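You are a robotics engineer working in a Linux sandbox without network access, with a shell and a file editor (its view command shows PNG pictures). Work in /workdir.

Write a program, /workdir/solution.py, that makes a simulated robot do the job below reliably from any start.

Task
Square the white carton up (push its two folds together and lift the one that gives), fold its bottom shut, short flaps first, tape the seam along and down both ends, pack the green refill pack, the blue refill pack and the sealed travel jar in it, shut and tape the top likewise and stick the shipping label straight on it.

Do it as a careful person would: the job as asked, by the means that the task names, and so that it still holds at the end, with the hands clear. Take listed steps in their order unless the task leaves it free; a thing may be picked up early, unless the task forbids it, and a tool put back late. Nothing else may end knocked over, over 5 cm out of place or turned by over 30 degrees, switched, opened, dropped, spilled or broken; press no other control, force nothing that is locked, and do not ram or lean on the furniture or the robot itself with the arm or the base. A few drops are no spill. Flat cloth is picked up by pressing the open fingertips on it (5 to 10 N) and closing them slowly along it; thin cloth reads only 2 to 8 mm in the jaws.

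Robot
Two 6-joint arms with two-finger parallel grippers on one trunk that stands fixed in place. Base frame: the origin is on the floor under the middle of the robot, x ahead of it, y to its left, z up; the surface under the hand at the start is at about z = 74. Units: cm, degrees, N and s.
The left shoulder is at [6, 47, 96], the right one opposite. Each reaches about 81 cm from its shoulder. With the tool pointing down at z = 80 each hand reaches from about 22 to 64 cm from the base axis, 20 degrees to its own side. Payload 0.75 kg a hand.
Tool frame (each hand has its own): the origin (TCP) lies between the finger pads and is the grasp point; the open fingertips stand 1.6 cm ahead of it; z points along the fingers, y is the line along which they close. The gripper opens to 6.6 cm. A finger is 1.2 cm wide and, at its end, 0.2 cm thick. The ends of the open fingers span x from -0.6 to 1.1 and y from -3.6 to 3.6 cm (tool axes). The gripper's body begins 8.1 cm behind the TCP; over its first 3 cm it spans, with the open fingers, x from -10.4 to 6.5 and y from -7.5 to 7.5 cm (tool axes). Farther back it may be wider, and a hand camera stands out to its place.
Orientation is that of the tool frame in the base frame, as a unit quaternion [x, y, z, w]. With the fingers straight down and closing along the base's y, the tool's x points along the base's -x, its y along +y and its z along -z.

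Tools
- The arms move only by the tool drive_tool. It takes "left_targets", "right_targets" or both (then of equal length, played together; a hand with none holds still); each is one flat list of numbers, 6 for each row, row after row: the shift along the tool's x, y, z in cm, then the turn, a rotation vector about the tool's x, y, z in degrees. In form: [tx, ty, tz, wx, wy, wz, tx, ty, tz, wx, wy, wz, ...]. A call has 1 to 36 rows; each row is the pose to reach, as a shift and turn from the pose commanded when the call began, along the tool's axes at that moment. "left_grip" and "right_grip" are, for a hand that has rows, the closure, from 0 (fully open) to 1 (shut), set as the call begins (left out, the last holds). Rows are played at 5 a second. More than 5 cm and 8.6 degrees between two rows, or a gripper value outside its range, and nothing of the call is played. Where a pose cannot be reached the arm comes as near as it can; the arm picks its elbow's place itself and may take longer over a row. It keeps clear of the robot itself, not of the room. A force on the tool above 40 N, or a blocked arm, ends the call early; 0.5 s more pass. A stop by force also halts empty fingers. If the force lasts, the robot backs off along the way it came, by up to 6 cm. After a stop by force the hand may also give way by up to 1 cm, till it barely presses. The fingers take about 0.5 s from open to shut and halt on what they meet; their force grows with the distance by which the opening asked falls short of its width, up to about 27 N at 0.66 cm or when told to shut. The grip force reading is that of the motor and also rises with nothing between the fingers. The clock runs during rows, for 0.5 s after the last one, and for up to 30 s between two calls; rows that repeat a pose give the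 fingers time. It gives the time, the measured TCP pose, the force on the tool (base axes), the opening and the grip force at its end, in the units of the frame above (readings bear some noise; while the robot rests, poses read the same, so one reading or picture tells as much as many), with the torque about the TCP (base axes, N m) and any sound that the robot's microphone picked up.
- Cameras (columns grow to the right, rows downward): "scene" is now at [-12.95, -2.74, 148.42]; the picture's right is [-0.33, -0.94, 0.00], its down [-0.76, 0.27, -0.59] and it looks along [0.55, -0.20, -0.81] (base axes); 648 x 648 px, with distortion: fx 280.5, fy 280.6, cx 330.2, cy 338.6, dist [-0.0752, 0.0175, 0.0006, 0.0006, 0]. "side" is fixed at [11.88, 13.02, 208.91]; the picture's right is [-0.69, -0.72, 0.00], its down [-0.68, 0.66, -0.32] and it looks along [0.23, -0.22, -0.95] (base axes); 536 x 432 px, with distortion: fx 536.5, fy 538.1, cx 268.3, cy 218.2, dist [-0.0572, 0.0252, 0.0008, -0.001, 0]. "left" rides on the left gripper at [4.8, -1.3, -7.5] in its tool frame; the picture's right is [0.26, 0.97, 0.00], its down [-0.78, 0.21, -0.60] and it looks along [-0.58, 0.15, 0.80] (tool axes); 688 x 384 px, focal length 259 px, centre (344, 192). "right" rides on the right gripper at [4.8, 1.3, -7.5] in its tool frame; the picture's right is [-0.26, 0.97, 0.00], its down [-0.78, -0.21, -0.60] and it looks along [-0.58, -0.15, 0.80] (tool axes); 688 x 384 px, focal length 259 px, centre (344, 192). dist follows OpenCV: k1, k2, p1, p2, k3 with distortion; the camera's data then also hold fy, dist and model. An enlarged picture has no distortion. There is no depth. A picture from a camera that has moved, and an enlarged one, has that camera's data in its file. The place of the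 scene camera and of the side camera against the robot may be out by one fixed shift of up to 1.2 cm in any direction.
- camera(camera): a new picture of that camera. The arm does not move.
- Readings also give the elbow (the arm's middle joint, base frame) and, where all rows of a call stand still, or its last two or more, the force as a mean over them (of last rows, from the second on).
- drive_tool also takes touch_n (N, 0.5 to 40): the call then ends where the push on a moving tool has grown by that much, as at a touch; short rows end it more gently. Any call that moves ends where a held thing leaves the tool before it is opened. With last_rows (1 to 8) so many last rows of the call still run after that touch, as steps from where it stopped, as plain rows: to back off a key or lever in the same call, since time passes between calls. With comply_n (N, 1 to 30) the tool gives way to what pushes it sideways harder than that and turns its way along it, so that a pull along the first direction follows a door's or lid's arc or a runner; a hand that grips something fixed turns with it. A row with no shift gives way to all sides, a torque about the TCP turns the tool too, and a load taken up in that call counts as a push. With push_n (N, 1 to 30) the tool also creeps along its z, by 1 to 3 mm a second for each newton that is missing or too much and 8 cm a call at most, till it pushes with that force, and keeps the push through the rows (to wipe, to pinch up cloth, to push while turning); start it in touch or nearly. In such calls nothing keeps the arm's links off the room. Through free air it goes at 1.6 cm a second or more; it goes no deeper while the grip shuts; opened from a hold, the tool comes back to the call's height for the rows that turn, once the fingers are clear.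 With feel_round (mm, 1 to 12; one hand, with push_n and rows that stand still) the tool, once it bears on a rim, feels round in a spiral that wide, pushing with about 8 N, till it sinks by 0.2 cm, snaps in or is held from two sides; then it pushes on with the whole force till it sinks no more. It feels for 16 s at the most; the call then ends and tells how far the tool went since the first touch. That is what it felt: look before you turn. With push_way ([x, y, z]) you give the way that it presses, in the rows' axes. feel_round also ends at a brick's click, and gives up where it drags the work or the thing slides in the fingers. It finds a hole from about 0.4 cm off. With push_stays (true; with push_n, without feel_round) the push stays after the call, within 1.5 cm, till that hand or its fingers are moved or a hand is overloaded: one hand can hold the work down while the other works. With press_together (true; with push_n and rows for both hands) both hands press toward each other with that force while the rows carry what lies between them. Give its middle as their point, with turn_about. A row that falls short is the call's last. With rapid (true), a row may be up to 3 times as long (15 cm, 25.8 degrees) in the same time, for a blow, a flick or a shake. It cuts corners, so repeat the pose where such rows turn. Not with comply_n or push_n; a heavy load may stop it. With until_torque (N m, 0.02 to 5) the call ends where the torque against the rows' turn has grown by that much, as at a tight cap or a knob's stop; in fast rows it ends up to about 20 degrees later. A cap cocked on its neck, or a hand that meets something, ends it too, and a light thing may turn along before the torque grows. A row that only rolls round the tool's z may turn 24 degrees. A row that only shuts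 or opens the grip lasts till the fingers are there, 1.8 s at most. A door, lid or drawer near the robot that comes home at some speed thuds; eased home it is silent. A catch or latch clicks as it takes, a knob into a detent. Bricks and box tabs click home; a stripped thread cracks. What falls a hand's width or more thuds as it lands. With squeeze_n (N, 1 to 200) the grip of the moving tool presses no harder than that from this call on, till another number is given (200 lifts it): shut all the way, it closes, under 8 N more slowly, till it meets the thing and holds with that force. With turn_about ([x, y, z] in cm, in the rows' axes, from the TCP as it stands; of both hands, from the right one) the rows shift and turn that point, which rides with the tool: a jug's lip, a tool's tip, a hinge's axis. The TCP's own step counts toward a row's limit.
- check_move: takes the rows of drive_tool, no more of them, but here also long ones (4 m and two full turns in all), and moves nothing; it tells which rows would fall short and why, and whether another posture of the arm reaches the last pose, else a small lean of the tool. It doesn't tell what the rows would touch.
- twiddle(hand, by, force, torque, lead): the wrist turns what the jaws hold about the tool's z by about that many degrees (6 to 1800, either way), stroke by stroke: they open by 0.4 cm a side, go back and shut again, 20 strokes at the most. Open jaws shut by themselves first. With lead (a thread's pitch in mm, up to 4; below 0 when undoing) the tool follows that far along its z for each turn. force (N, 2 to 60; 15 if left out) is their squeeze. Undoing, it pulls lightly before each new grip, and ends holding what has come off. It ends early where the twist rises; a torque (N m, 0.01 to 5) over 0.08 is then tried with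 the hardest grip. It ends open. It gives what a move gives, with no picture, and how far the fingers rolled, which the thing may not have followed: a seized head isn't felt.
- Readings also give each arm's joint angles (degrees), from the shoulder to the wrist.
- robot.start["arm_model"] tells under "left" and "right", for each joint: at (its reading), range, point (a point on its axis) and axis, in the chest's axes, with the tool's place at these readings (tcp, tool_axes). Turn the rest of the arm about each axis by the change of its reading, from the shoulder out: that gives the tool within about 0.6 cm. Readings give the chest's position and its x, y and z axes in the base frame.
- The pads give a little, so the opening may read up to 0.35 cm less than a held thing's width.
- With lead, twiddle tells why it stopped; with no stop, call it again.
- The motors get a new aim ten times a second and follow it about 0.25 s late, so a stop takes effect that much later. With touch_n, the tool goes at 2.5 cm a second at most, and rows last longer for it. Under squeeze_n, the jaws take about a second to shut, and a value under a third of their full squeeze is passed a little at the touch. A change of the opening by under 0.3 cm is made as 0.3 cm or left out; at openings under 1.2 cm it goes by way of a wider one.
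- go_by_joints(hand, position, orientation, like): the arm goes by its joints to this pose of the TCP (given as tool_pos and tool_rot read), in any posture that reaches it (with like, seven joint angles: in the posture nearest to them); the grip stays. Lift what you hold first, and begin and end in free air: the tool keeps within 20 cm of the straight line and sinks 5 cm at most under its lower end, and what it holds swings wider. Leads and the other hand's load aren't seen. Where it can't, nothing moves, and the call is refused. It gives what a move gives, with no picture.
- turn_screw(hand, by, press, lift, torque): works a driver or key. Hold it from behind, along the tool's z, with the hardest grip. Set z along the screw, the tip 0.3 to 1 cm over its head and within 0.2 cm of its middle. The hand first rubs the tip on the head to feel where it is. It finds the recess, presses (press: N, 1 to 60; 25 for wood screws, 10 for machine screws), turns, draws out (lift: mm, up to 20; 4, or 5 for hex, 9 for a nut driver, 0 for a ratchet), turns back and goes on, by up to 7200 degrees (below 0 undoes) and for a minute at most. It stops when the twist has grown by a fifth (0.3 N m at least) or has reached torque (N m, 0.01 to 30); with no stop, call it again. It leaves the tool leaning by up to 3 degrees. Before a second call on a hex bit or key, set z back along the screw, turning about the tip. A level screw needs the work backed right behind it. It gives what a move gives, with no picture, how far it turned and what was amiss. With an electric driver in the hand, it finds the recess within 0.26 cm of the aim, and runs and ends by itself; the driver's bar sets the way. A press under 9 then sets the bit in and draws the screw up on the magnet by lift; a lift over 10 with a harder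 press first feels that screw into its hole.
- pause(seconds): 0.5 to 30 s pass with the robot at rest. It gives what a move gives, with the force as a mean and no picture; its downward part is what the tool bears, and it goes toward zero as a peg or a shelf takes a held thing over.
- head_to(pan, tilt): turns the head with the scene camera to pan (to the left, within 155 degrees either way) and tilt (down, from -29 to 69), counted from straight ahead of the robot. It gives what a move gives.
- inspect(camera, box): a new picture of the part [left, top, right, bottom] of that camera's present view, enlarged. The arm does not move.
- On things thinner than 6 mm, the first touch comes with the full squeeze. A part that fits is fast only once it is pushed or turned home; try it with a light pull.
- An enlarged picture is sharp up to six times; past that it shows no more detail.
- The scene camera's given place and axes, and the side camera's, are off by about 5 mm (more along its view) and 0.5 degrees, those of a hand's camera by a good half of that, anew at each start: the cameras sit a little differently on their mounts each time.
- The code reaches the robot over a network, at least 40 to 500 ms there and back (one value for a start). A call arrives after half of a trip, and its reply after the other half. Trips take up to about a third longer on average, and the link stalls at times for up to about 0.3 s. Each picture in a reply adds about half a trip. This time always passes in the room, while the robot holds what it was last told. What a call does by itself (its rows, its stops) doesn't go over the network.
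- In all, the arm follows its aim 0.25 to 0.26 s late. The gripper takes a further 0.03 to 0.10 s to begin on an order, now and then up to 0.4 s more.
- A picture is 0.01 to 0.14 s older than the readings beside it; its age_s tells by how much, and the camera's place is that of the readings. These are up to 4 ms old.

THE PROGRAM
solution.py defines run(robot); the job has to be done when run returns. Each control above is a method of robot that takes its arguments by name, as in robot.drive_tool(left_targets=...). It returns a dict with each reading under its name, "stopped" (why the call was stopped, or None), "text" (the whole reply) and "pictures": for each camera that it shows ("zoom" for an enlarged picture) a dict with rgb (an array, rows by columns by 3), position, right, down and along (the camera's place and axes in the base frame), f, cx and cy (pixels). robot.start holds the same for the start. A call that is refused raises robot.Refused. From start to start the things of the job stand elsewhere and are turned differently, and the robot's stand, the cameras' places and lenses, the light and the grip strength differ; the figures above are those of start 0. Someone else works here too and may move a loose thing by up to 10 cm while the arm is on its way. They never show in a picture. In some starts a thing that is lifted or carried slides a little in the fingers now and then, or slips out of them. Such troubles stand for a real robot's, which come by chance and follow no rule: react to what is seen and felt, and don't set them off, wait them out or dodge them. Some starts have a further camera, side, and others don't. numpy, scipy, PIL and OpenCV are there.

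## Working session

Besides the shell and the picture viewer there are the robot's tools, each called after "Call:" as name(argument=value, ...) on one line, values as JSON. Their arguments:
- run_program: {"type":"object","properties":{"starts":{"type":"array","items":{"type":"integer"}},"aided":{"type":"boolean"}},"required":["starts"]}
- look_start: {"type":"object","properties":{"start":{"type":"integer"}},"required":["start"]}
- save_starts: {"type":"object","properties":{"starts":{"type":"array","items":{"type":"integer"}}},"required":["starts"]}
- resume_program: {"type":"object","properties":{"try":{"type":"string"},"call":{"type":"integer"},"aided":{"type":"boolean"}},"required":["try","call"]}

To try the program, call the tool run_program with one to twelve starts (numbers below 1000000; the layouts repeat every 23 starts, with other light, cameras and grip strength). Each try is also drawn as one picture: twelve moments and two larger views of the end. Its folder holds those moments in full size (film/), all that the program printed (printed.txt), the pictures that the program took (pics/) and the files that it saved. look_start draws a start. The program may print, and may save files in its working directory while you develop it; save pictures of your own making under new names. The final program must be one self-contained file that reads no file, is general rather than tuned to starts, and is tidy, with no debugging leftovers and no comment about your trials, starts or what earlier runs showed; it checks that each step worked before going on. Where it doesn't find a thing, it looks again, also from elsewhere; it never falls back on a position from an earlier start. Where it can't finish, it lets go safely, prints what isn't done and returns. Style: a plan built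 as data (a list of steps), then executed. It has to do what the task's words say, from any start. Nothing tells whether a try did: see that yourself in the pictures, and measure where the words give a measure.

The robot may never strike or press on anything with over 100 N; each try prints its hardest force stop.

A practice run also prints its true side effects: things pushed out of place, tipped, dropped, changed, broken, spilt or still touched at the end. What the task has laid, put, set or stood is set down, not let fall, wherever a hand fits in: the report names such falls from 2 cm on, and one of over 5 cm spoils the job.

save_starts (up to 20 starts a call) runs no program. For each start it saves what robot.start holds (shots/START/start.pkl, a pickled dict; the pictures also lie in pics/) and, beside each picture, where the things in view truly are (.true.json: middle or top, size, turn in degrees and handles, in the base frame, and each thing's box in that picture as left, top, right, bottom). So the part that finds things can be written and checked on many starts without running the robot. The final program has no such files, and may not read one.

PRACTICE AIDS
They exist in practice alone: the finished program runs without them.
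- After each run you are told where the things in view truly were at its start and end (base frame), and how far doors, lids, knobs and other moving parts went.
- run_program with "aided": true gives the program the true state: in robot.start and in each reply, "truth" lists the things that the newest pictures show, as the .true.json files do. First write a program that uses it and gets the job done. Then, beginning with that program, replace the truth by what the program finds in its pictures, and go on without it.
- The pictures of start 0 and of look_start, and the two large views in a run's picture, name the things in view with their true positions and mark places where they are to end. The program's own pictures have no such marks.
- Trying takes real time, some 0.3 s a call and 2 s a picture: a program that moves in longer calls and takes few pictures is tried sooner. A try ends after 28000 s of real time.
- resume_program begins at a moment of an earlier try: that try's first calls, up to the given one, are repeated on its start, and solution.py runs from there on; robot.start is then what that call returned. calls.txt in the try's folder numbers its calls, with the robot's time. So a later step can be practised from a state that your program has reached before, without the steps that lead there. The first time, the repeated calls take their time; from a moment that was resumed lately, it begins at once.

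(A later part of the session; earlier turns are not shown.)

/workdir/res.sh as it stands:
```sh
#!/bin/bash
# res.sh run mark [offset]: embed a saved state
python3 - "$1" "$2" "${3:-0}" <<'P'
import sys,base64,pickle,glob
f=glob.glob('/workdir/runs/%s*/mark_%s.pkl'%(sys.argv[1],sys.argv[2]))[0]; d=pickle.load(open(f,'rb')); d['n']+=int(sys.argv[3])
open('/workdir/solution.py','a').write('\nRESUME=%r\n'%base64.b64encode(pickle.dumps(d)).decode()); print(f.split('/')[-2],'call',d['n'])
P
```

Call:
resume_program(try="runs/125_start12", call=600, aided=true)

```text
start 12: the program ran to its end; ended at 1298 s after 30 calls; force stops 0; side effects: order label is still touched; sealed travel jar was let fall 3 cm into its place; picture: runs/127_start12/film.png
truly, at the start (base frame, cm): white carton middle [40.0, -12.5, 74.2], turned -90.0 degrees; refill pack middle [26.2, 9.2, 76.0], turned 78.0 degrees; white carton inside top [34.5, -12.5, 81.8], turned -90.0 degrees; refill pack middle [37.0, 10.0, 76.0], turned -93.0 degrees; sealed travel jar middle [27.2, 27.3, 79.1], turned 106.0 degrees; shipping label middle [50.0, 14.0, 81.5], turned -90.0 degrees; white carton left bottom flap middle [30.5, -9.0, 74.8], turned to 0.0 degrees (shut 90.0, open 0.0); white carton left wall middle [40.0, -9.0, 74.8], turned to 2.0 degrees (shut 90.0, open 0.0); white carton front bottom flap middle [30.1, -12.5, 74.2], turned to 0.0 degrees (shut 90.0, open 0.0); white carton left top flap middle [49.5, -9.0, 74.8], turned to 0.0 degrees (shut 90.0, open 0.0); white carton front top flap middle [49.9, -12.5, 74.2], turned to 0.0 degrees (shut 90.0, open 0.0); white carton back bottom flap middle [30.1, -27.5, 75.1], turned to 0.0 degrees (shut 90.0,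 open 0.0); white carton back wall middle [40.0, -27.5, 75.1], turned to 178.0 degrees (shut 90.0, open 0.0); white carton back top flap middle [49.9, -27.5, 75.1], turned to 0.0 degrees (shut 90.0, open 0.0); label feeder middle [52.6, 14.0, 77.7], turned -90.0 degrees
truly, at the end (base frame, cm): white carton middle [41.5, -14.1, 80.2], turned -102.0 degrees; shipping label middle [50.3, 14.1, 90.0], turned -90.0 degrees; label feeder middle [52.6, 14.0, 77.7], turned -90.0 degrees; white carton left wall middle [36.4, -1.6, 80.2], turned to 89.7 degrees (shut 90.0, open 0.0); white carton left top flap middle [35.6, -5.2, 85.2], turned to 101.1 degrees (shut 90.0, open 0.0); white carton front top flap middle [37.8, -13.3, 86.3], turned to 90.7 degrees (shut 90.0, open 0.0); white carton back top flap middle [30.2, -11.7, 86.2], turned to 91.1 degrees (shut 90.0, open 0.0); white carton back wall middle [26.5, -10.9, 80.2], turned to 90.3 degrees (shut 90.0, open 0.0); white carton right top flap middle [32.4, -19.8, 85.1], turned to 102.2 degrees (shut 90.0, open 0.0); blue tape gun middle [40.3, -53.6, 76.9], turned 15.0 degrees; white carton right wall middle [31.7, -23.4, 80.2], turned to 89.7 degrees (shut 90.0, open 0.0)
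truly, parts that move: white carton left bottom flap turns from 90 (shut) to 0 (open) degrees: 0 at the start, 0 to 0 on the way, 0 at the end; white carton left wall turns from 90 (shut) to 0 (open) degrees: 2 at the start, 2 to 89.7 on the way, 89.7 at the end; white carton front bottom flap turns from 90 (shut) to 0 (open) degrees: 0 at the start, 0 to 0 on the way, 0 at the end; white carton left top flap turns from 90 (shut) to 0 (open) degrees: 0 at the start, 0 to 101.1 on the way, 101.1 at the end; white carton front top flap turns from 90 (shut) to 0 (open) degrees: 0 at the start, 0 to 90.7 on the way, 90.7 at the end; white carton back bottom flap turns from 90 (shut) to 0 (open) degrees: 0 at the start, 0 to 0 on the way, 0 at the end; white carton back wall turns from 90 (shut) to 0 (open) degrees: 178 at the start, 90.3 to 178 on the way, 90.3 at the end; white carton back top flap turns from 90 (shut) to 0 (open) degrees: 0 at the start, 0 to 91.1 on the way, 91.1 at the end
(49.4 13.9 81.5 y0) (49.5 13.7 81.5 y-1) 0.9114352941176471
#28 look done: call 602 t=1258 cpu 1 margin 2.1
   at w 2.98 tip [45.3 13.8 81.5] ([50.0, 14.0, 81.5], [7.6, 11.4, 0.0], -90.0, 0, [81.4, 81.6]) [ 0.1 -2.   5.8]
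   shut w 0.22 tip [45.4 13.7 81.8] ([50.0, 14.0, 81.9], [7.6, 11.4, 0.0], -90.0, 0, [81.5, 82.4]) [ 0.  -2.   5.7]
   up0 w 0.00 tip [45.6 13.7 82.8] ([50.1, 14.0, 82.5], [7.6, 11.4, 0.0], -90.0, 6, [81.5, 83.6]) [ 0.  -1.7  5.8]
   up1 w 0.00 tip [45.9 13.9 84.4] ([50.3, 14.2, 83.4], [7.6, 11.4, 0.0], -90.0, 19, [81.5, 85.2]) [ 0.1 -1.1  6. ]
   up2 w 0.00 tip [46.5 14.1 87.2] ([50.2, 14.4, 84.8], [7.6, 11.4, 0.0], -90.0, 38, [81.5, 88.0]) [0.1 0.5 6. ]
   up3 w 0.00 tip [46.6 14.  92.2] ([50.2, 14.2, 89.8], [7.6, 11.4, 0.0], -90.0, 39, [86.4, 93.1]) [0.1 0.6 5.9]
#29 pick done: call 629 t=1287 cpu 2 margin 2.1
TROUBLE carry_ no free way for the left arm
   at l tip [46.6 14.  92.2] err [-0.2  0.2 -1.2] F [ 0.6 -3.5 -7.5] w 0.0 ease 6.9
   at r tip [ 21.6 -70.  106.4] err [-0. -0. -0.] F [ 1.1 -1.1 -1.3] w 5.47 ease 8.3
```

```bash
cd /workdir; ls; wc -l src/*.py dev/*.py; cat dv.sh; cat dev/s1.py
```

```text
__pycache__
dev
dry.sh
dv.sh
last.sh
mk.sh
mont.py
pics
res.sh
runs
shots
solution.py
src
start0
tmp
   126 src/a_geo.py
   300 src/b_arm.py
   174 src/c_eye.py
   154 src/d_fit.py
   107 src/d_model.py
   205 src/e_sight.py
    99 src/e_ways.py
   578 src/f_job.py
   152 dev/aid.py
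    17 dev/c1.py
     9 dev/draw.py
    78 dev/dry.py
    14 dev/e1.py
    28 dev/e10.py
    22 dev/e11.py
    24 dev/e12.py
    30 dev/e13.py
    19 dev/e14.py
    21 dev/e15.py
    24 dev/e16.py
    16 dev/e17.py
    15 dev/e18.py
    25 dev/e19.py
    27 dev/e2.py
    17 dev/e20.py
    17 dev/e21.py
    22 dev/e22.py
     8 dev/e23.py
    18 dev/e24.py
    19 dev/e25.py
    36 dev/e26.py
    37 dev/e27.py
    10 dev/e28.py
    33 dev/e29.py
    19 dev/e3.py
    39 dev/e30.py
    39 dev/e31.py
    25 dev/e32.py
    27 dev/e33.py
    21 dev/e34.py
    12 dev/e35.py
    10 dev/e36.py
    16 dev/e37.py
    10 dev/e38.py
    15 dev/e39.py
    33 dev/e4.py
    12 dev/e40.py
    10 dev/e41.py
    16 dev/e42.py
    11 dev/e43.py
    12 dev/e44.py
    13 dev/e45.py
    10 dev/e46.py
    11 dev/e47.py
     9 dev/e48.py
    19 dev/e49.py
    12 dev/e5.py
    15 dev/e50.py
    28 dev/e51.py
    12 dev/e52.py
    11 dev/e53.py
    10 dev/e54.py
     8 dev/e55.py
     6 dev/e56.py
    19 dev/e57.py
    30 dev/e6.py
    29 dev/e7.py
    18 dev/e8.py
    18 dev/e9.py
    37 dev/gun0.py
    48 dev/kin.py
    36 dev/lay.py
    72 dev/lib0.py
   161 dev/lib1.py
     7 dev/s1.py
    19 dev/s2.py
     7 dev/see.py
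    38 dev/viz.py
   115 dev/x0.py
    44 dev/x1.py
    17 dev/x2.py
     6 dev/x3.py
  3693 total
#!/bin/bash
# dv.sh steps.py [run mark]
cat src/[a-f]*.py dev/aid.py "$1" > solution.py; python3 -m py_compile solution.py || exit
[ -n "$2" ] && ./res.sh $2 $3
exit 0
CLOSE=[('fold_short_flaps',),('fold_long_flaps',),('take_gun',),('reach_wall',),('tape_left_wall',),('tape_top',),('tape_right_wall',),('put_gun_back',)]
STEPS=[('survey',),('clear_goods',),('drag_flat',),('square_up',),('stand_up',),*CLOSE,('fixjar',),('turn_over',),('spread_flap',),('pack','green pack',-1),('pack','blue pack',1),('pack','jar',0),*CLOSE,('show',)]
LOUD=()
def show(j):
    snap(j,'box')
def fixjar(j):
    j.move_item(j.left,'jar',j.spots('jar',(27.5,),(0,))); j.driver.park(j.left)
```

```bash
cd /workdir; cat src/a_geo.py src/b_arm.py
```

```text
"""Square, shut, tape, pack and label a carton with two arms and the scene camera.

Lengths are in cm and angles in degrees; a pose is a 4 x 4 matrix in the base frame.
The job is the list PLAN at the end of this file.
"""
from itertools import product

import cv2
import numpy as np
from scipy.optimize import least_squares
from scipy.sparse.csgraph import dijkstra
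from scipy.spatial.transform import Rotation

X, Y, Z = np.eye(3)
TABLE = 74.0


class Trouble(Exception):
    """A step did not come out as it should."""


# ---------------------------------------------------------------- geometry

def vec(*values):
    return np.array(values, float)


def unit(v):
    return np.asarray(v, float) / np.linalg.norm(v, axis=-1, keepdims=True)


def norm(v):
    return np.linalg.norm(v, axis=-1)


def cos(angle):
    return np.cos(np.radians(angle))


def sin(angle):
    return np.sin(np.radians(angle))


def atan(y, x):
    return np.degrees(np.arctan2(y, x))


def wrap(angle, period=360):
    return (angle + period / 2) % period - period / 2


def shift(*v):
    pose = np.eye(4)
    pose[:3, 3] = np.ravel(v)
    return pose


def spin(axis, angle, at=None):
    """Turn about an axis through the point `at`; many angles give many poses."""
    x, y, z = unit(axis)
    cross = np.array([[0, -z, y, 0], [z, 0, -x, 0], [-y, x, 0, 0], [0, 0, 0, 0]])
    angle = np.asarray(angle, float)[..., None, None]
    pose = np.eye(4) + sin(angle) * cross + (1 - cos(angle)) * (cross @ cross)
    return pose if at is None else shift(at) @ pose @ shift(-np.asarray(at))


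def screw(move, turn):
    """The pose with this shift and this rotation vector."""
    pose = np.eye(4) + np.zeros(np.shape(move)[:-1] + (1, 1))
    pose[..., :3, :3], pose[..., :3, 3] = Rotation.from_rotvec(turn, degrees=True).as_matrix(), move
    return pose


def frame(point, z, y):
    """The pose at `point` with this z axis and its y axis as near to `y` as can be."""
    pose, z = shift(point), unit(z)
    x = unit(np.cross(y, z))
    pose[:3, :3] = np.column_stack([x, np.cross(z, x), z])
    return pose


def level(x, y, z, yaw):
    return shift(x, y, z) @ spin(Z, yaw)


def spot(pose):
    return np.asarray(pose)[..., :3, 3]


def heading(pose):
    return atan(pose[1, 0], pose[0, 0])


def inverse(pose):
    return np.linalg.inv(pose)


def carry(pose, points):
    return np.asarray(points, float) @ np.swapaxes(pose[..., :3, :3], -1, -2) + (
        spot(pose) if pose.ndim == 2 else spot(pose)[..., None, :])


def turn_of(pose):
    return Rotation.from_matrix(pose[..., :3, :3]).as_rotvec(degrees=True)


def between(a, b, share):
    return shift(share * (spot(b) - spot(a))) @ a @ screw(0 * Z, share * turn_of(inverse(a) @ b))


def strides(a, b, step, turn):
    """How many rows it takes from one pose to another."""
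    return max(norm(spot(b) - spot(a)) / step, norm(turn_of(inverse(a) @ b)) / turn)


def corners(half):
    return np.array(list(product(*[(-h, h) for h in half])), float)


def box_gap(box, balls):
    """The gap between a box (pose, half sizes) and balls (x, y, z, radius)."""
    pose, half = box
    over = np.abs((balls[..., :3] - spot(pose)) @ pose[:3, :3]) - half
    return norm(np.maximum(over, 0)) + np.minimum(over.max(-1), 0) - balls[..., 3]


# ---------------------------------------------------------------- arms

UPPER, BEND, FORE, HAND = 30.594, 11.31, 30.0, 19.97
JOINT_LOW = vec(-175, -104, 2, -175, 8, -175)
JOINT_HIGH = vec(175, 70, 178, 175, 126, 175)
REACH = 59.0
FLANGE = frame(HAND * X, X, Y)
TIP, OPEN = vec(0.35, 0, 1.6), 6.6
PLATFORM = (shift(-15, 0, 78), vec(30, 70, 5.3))
BODY = [PLATFORM, (shift(-15, 0, 115), vec(6, 6, 40))] + [(shift(6, y, 88), vec(6.5, 6.5, 10)) for y in (-47, 47)]
FINGER_BALLS = [(0.3, 0.2, 1.0, 0.6), (0, 0.5, -1.2, 1.3), (0, 1.0, -4.6, 2.6)]
BODY_BALLS = [(0, y, -8.9, 2.6) for y in (-5.5, -2, 2, 5.5)] + [
    (-0.4, 0, -12, 3), (-5, 0, -12.5, 1.8), (-8.2, 0, -12.4, 3.1), (0, 0, -16, 3.6), (0, 0, -20, 4)]


def tool(tip, z, y):
    """The pose with the middle of the fingertips at `tip`, pointing along z, closing along y."""
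    return frame(tip, z, y) @ shift(-TIP)


def slanted(tip, swing, dip):
    """The hand pointing along y, swung toward x and dipped; its jaws are level, its big camera below."""
    return shift(tip) @ spin(Z, -swing) @ spin(X, -dip) @ tool(0 * Z, Y, X)


def rolled(way, angle):
    """The same way with the hand rolled about its fingertips."""
    return np.asarray(way) @ spin(Z, angle, TIP)


def either(way, swings=(0,)):
    """A way with both rolls of the hand, and swung about the upright through the fingertips."""
    ways = [[spin(Z, swing, carry(pose, TIP)) @ pose for pose in way] for swing in swings]
    return np.array([rolled(way, roll) for way in ways for roll in (0, 180)])


class Arm:
    """One arm, always in the posture with the elbow up and the wrist bent forward."""

    def __init__(self, name):
        self.name = name
        self.side = 1 if name == 'left' else -1
        self.shoulder = vec(6, 47 * self.side, 96)
        self.zero = np.zeros(9)            # errors of the joint readings, then of the mount
        self.sag = np.zeros(6)             # by how much the joints stay off their command
        self.load = np.zeros((0, 4))       # balls around what the hand carries, in tool axes
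        self.read = self.sent = None       # measured and commanded pose, as the motors have them
        self.gap, self.force, self.adrift = OPEN, 0 * Z, False

    def chain(self, q):
        """The elbow's place and the tool's pose at these joint angles."""
        q = np.moveaxis(q, -1, 0)
        elbow = shift(self.shoulder) @ spin(Z, q[0]) @ spin(Y, q[1] + BEND) @ shift(UPPER * Z)
        wrist = elbow @ spin(Y, q[2] - BEND - 90) @ shift(FORE * X)
        return spot(elbow), wrist @ spin(X, q[3]) @ spin(Y, q[4]) @ spin(X, q[5]) @ FLANGE

    def wrist(self, pose):
        return spot(pose) - HAND * pose[..., :3, 2] - self.shoulder

    def joints(self, pose):
        pose = np.asarray(pose)
        x, y, z = np.moveaxis(self.wrist(pose), -1, 0)
        fold = (x * x + y * y + z * z - UPPER ** 2 - FORE ** 2) / (2 * UPPER * FORE)
        fold = np.degrees(np.arccos(np.clip(fold, -1, 1)))
        lift = atan(np.hypot(x, y), z) - atan(FORE * sin(fold), UPPER + FORE * cos(fold))
        m = spin(Y, 90 - lift - fold) @ spin(Z, -atan(y, x)) @ pose @ inverse(FLANGE)
        return np.stack([atan(y, x), lift - BEND, fold + BEND, atan(m[..., 1, 0], -m[..., 2, 0]),
                         np.degrees(np.arccos(np.clip(m[..., 0, 0], -1, 1))),
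                         atan(m[..., 0, 1], m[..., 0, 2])], -1)

    def true(self, read, zero=None):
        zero = self.zero if zero is None else zero
        return shift(zero[6:]) @ self.chain(self.joints(read) + zero[:6])[1]

    def to_send(self, pose):
        return self.chain(self.joints(shift(-self.zero[6:]) @ pose) - self.zero[:6] - self.sag)[1]

    @property
    def pose(self):
        return self.true(self.read)

    @property
    def aim(self):
        return self.true(self.sent, self.zero + np.r_[self.sag, 0, 0, 0])

    @property
    def lag(self):
        """The shift that makes up for how far the hand trails its command."""
        return shift(spot(self.aim) - spot(self.pose))

    def pushing(self, way, force):
        """The options of a move that keeps pushing this way."""
        return dict(push_n=force, push_way=(unit(way) @ self.aim[:3, :3]).tolist())

    def ease(self, poses):
        """How far inside its reach and joint limits (4 degrees to the cm) the arm is at each pose."""
        poses = np.asarray(poses)
        q = self.joints(poses)
        limits = np.minimum(q - JOINT_LOW, JOINT_HIGH - q).min(-1) / 4
        return np.minimum(limits, REACH - norm(self.wrist(poses)))

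    def passes(self, a, b):
        """Whether the arm can go straight from one pose to the other."""
        poses = np.array([between(a, b, share) for share in np.linspace(0, 1, 12)])
        return self.ease(poses).min() > 0 and np.abs(np.diff(self.joints(poses), axis=0)).max() < 40

    def balls(self, poses, gap=None, loaded=True):
        """Balls around the fingers, the hand, its load and the forearm."""
        poses = np.asarray(poses)
        gap = self.gap if gap is None else gap
        own = np.array([(x, s * (y + gap / 2), z, r) for x, y, z, r in FINGER_BALLS for s in (-1, 1)]
                       + BODY_BALLS + [(5.1, -1.3 * self.side, -7.6, 1.6)] + list(self.load) * loaded)
        hand = carry(poses, own[:, :3])
        wrist = (self.wrist(poses) + self.shoulder)[..., None, :]
        elbow = self.chain(self.joints(poses))[0][..., None, :]
        places = np.concatenate([hand, wrist + (elbow - wrist) * np.linspace(0.2, 1, 5)[:, None]], -2)
        radii = np.broadcast_to(np.r_[own[:, 3], [4.0] * 5][:, None], places.shape[:-1] + (1,))
        return np.concatenate([places, radii], -1)


def ball_gap(these, those):
    """The least gap between two sets of balls."""
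    apart = norm(these[..., :, None, :3] - those[..., None, :, :3])
    return (apart - these[..., :, None, 3] - those[..., None, :, 3]).min((-1, -2))


class Driver:
    """Moves the two arms along lines, and through free air around the things on the table."""

    def __init__(self, robot):
        self.robot = robot
        self.left, self.right = self.arms = Arm('left'), Arm('right')
        self.blocks = {}                   # name -> boxes that the arms keep clear of
        self.heard = ''
        self.note(robot.start)
        for arm in self.arms:
            arm.sent, arm.adrift = arm.read, True

    def other(self, arm):
        return self.right if arm is self.left else self.left

    def note(self, reply):
        self.reply = reply
        self.heard += ' '.join(line for line in reply.get('text', '').split('\n') if 'heard' in line)
        for arm in self.arms:
            arm.read = shift(reply[arm.name + '_tool_pos'])
            arm.read[:3, :3] = Rotation.from_quat(reply[arm.name + '_tool_rot']).as_matrix()
            arm.gap = reply[arm.name + '_width']
            arm.force = np.array(reply[arm.name + '_contact_force'])

    def play(self, paths, gaps=None, **options):
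        """Play rows of poses, {arm: poses}; tells whether they all ran."""
        count = max(map(len, paths.values()))
        for arm, path in paths.items():
            if arm.ease(path).min() < -1.2:
                raise Trouble(f'the {arm.name} arm cannot reach far enough')
        paths = {arm: arm.to_send(np.array(list(path) + [path[-1]] * (count - len(path))))
                 for arm, path in paths.items()}
        for arm, gap in (gaps or {}).items():
            options[arm.name + '_grip'] = float(np.clip(1 - gap / OPEN, 0, 1))
        for first in range(0, count, 36):
            for arm, path in paths.items():
                rows = inverse(arm.sent) @ path[first:first + 36]
                options[arm.name + '_targets'] = np.hstack([spot(rows), turn_of(rows)]).ravel().tolist()
            self.note(self.robot.drive_tool(**options))
            short = bool(self.reply['stopped']) or 'out of reach' in self.reply['text']
            for arm, path in paths.items():
                arm.sent = arm.chain(arm.joints(arm.read) - arm.sag)[1] if short else path[first:first + 36][-1]
                if 'push_n' in options and not short:
                    way = arm.sent[:3, :3] @ options.get('push_way', Z)
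                    crept = shift(way * (0.4 - spot(arm.lag) @ way))
                    arm.sent, paths[arm] = crept @ arm.sent, crept @ path
                arm.adrift |= short or 'push_n' in options
            if short:
                return False
        return True

    def lines(self, ways, gaps=None, step=2.0, turn=6.0, rest=1, **options):
        """Move in straight lines through the poses of {arm: poses}, both arms in step."""
        ways = {arm: [arm.aim] + list(np.reshape(way, (-1, 4, 4))) for arm, way in ways.items()}
        paths = {arm: [] for arm in ways}
        for i in range(1, min(map(len, ways.values()))):
            count = 1 + int(max(strides(way[i - 1], way[i], step, turn) for way in ways.values()))
            for arm, way in ways.items():
                paths[arm] += [between(way[i - 1], way[i], (k + 1) / count) for k in range(count)]
        return self.play({arm: path + path[-1:] * rest for arm, path in paths.items()}, gaps, **options)

    def line(self, arm, way, gap=None, **options):
        return self.lines({arm: way}, None if gap is None else {arm: gap}, **options)

    def nudge(self, arm, move, **options):
        return self.line(arm, shift(move) @ arm.aim, **options)

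    def grip(self, arm, gap, squeeze=200):
        self.line(arm, arm.aim, gap, rest=3 if squeeze == 200 else 6, squeeze_n=squeeze)
        return arm.gap

    def settle(self, arm, goal, within=0.2, axes=(1, 1, 1), **options):
        """Take up the sag and the lag of the soft joints."""
        for _ in range(3):
            miss = (spot(goal) - spot(arm.pose)) * axes
            if norm(miss) < within or norm(miss) > 4.5:
                break
            self.nudge(arm, miss, **options)

    def boxes(self, skip):
        return [box for name, boxes in self.blocks.items() if name not in skip for box in boxes]

    def room(self, arm, poses, skip=(), gap=None, at_work=False):
        """The least gap between the arm, at each pose, and what it must not touch.

        At work the fingers may touch the table, the hand may come close to it, and the other arm is left out.
        """
        balls = arm.balls(poses, gap)
        gaps = [box_gap(box, balls).min(-1) - 1.5 for box in BODY]
        gaps += [box_gap(box, balls).min(-1) for box in self.boxes(skip)]
        gaps.append(((balls[..., 2] - balls[..., 3])[..., 6 * at_work:].min(-1) - TABLE) * (40 if at_work else 1))
        if not at_work:
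            gaps.append(ball_gap(balls, self.other(arm).balls(self.other(arm).pose)) - 1)
        return np.min(gaps, 0)

    def merit(self, arm, ways, skip=(), gap=OPEN):
        """The margin that the arm has all along each way of key poses."""
        ways = np.asarray(ways)
        merit = arm.ease(ways).min(-1)
        if ways.shape[-3] > 1:
            merit = np.where(np.abs(np.diff(arm.joints(ways), axis=-2)).max((-1, -2)) > 150, -20.0, merit)
        merit, hopeful = np.array(merit), merit > -3
        merit[hopeful] = np.minimum(merit[hopeful], self.room(arm, ways[hopeful], skip, gap, True).min(-1))
        return merit

    def choose(self, arm, ways, skip=(), gap=OPEN):
        """The best of several ways to do one thing; of nearly equal ones, the first."""
        merit = np.minimum(self.merit(arm, ways, skip, gap), 4)
        return np.asarray(ways)[np.argmax(merit > merit.max() - 0.5)]

    def route(self, arm, goal, gap, upright):
        """Poses that lead clear of everything to the goal: the shortest way through a road map."""
        rng = np.random.default_rng(0)
        ends = np.array([arm.aim, goal])
        near = np.minimum(self.room(arm, ends, gap=gap) - 0.3, 2.5)

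        def leg(a, b):
            share = np.linspace(0, 1, 3 + int(np.abs(q[a] - q[b]).max() / 2.5))
            if upright:
                return np.array([between(nodes[a], nodes[b], s) for s in share])
            return arm.chain(q[a] + np.outer(share, q[b] - q[a]))[1]

        def free(poses):
            needs = [n + 0.4 * norm(spot(poses) - spot(end)) + 0.05 * norm(turn_of(inverse(end) @ poses))
                     for n, end in zip(near, ends)]
            needed = np.minimum(np.minimum(*needs), 2.5)
            return (self.room(arm, poses, gap=gap) >= needed) & (arm.ease(poses) > -1)

        nodes = list(ends) + [shift(0, 0, up) @ end @ shift(0, 0, -back) for end in ends
                              for up in (0, 5, 10, 16, 24) for back in (0, 6, 12) if up or back]
        nodes += [shift(rng.normal((-3, 4 * arm.side, 12), 9)) @ between(*ends, rng.random())
                  for _ in range(120)]
        nodes = np.array(nodes)
        nodes = nodes[free(nodes) | (np.arange(len(nodes)) < 2)]
        q = arm.joints(nodes)
        cost = 2 + norm(spot(nodes)[:, None] - spot(nodes)) + 0.15 * norm(q[:, None] - q)
        legs = {}
        for _ in range(600):
            before = dijkstra(cost, indices=0, return_predecessors=True)[1]
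            if before[1] < 0:
                break
            way = [1]
            while way[0]:
                way.insert(0, before[way[0]])
            for a, b in zip(way, way[1:]):
                if (a, b) not in legs:
                    legs[a, b] = poses = leg(a, b)
                    if not free(poses).all() or np.abs(np.diff(arm.joints(poses), axis=0)).max() > 40:
                        cost[a, b] = cost[b, a] = 0
                        break
            else:
                return np.concatenate([legs[pair] for pair in zip(way, way[1:])])
        raise Trouble(f'no free way for the {arm.name} arm')

    def travel(self, arm, goal, gap=None, upright=False, step=4.0, turn=7.5):
        """Go through free air; `upright` keeps a load from being tipped on the way."""
        if arm.ease(goal) < -1:
            raise Trouble(f'the {arm.name} arm cannot reach far enough')
        poses = self.route(arm, goal, max(arm.gap, gap or 0), upright)
        length = np.r_[0, np.cumsum([strides(a, b, step, turn) + 1e-6 for a, b in zip(poses, poses[1:])])]
        marks = np.interp(np.linspace(0, length[-1], 2 + int(length[-1]))[1:], length, np.arange(len(poses)))
        path = [between(poses[int(m)], poses[min(int(m) + 1, len(poses) - 1)], m % 1) for m in marks]
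        if not self.play({arm: path + path[-1:]}, None if gap is None else {arm: gap}):
            raise Trouble(f'the {arm.name} arm was stopped on its way')
        if arm.adrift:
            self.note(self.robot.go_by_joints(
                hand=arm.name, position=spot(arm.sent).tolist(), like=self.reply[arm.name + '_joint angles'],
                orientation=Rotation.from_matrix(arm.sent[:3, :3]).as_quat().tolist()))
            arm.adrift = False

    def park(self, arm, gap=None):
        self.travel(arm, frame((22, 52 if arm is self.left else -70, 108), -Z, Y), gap)
```

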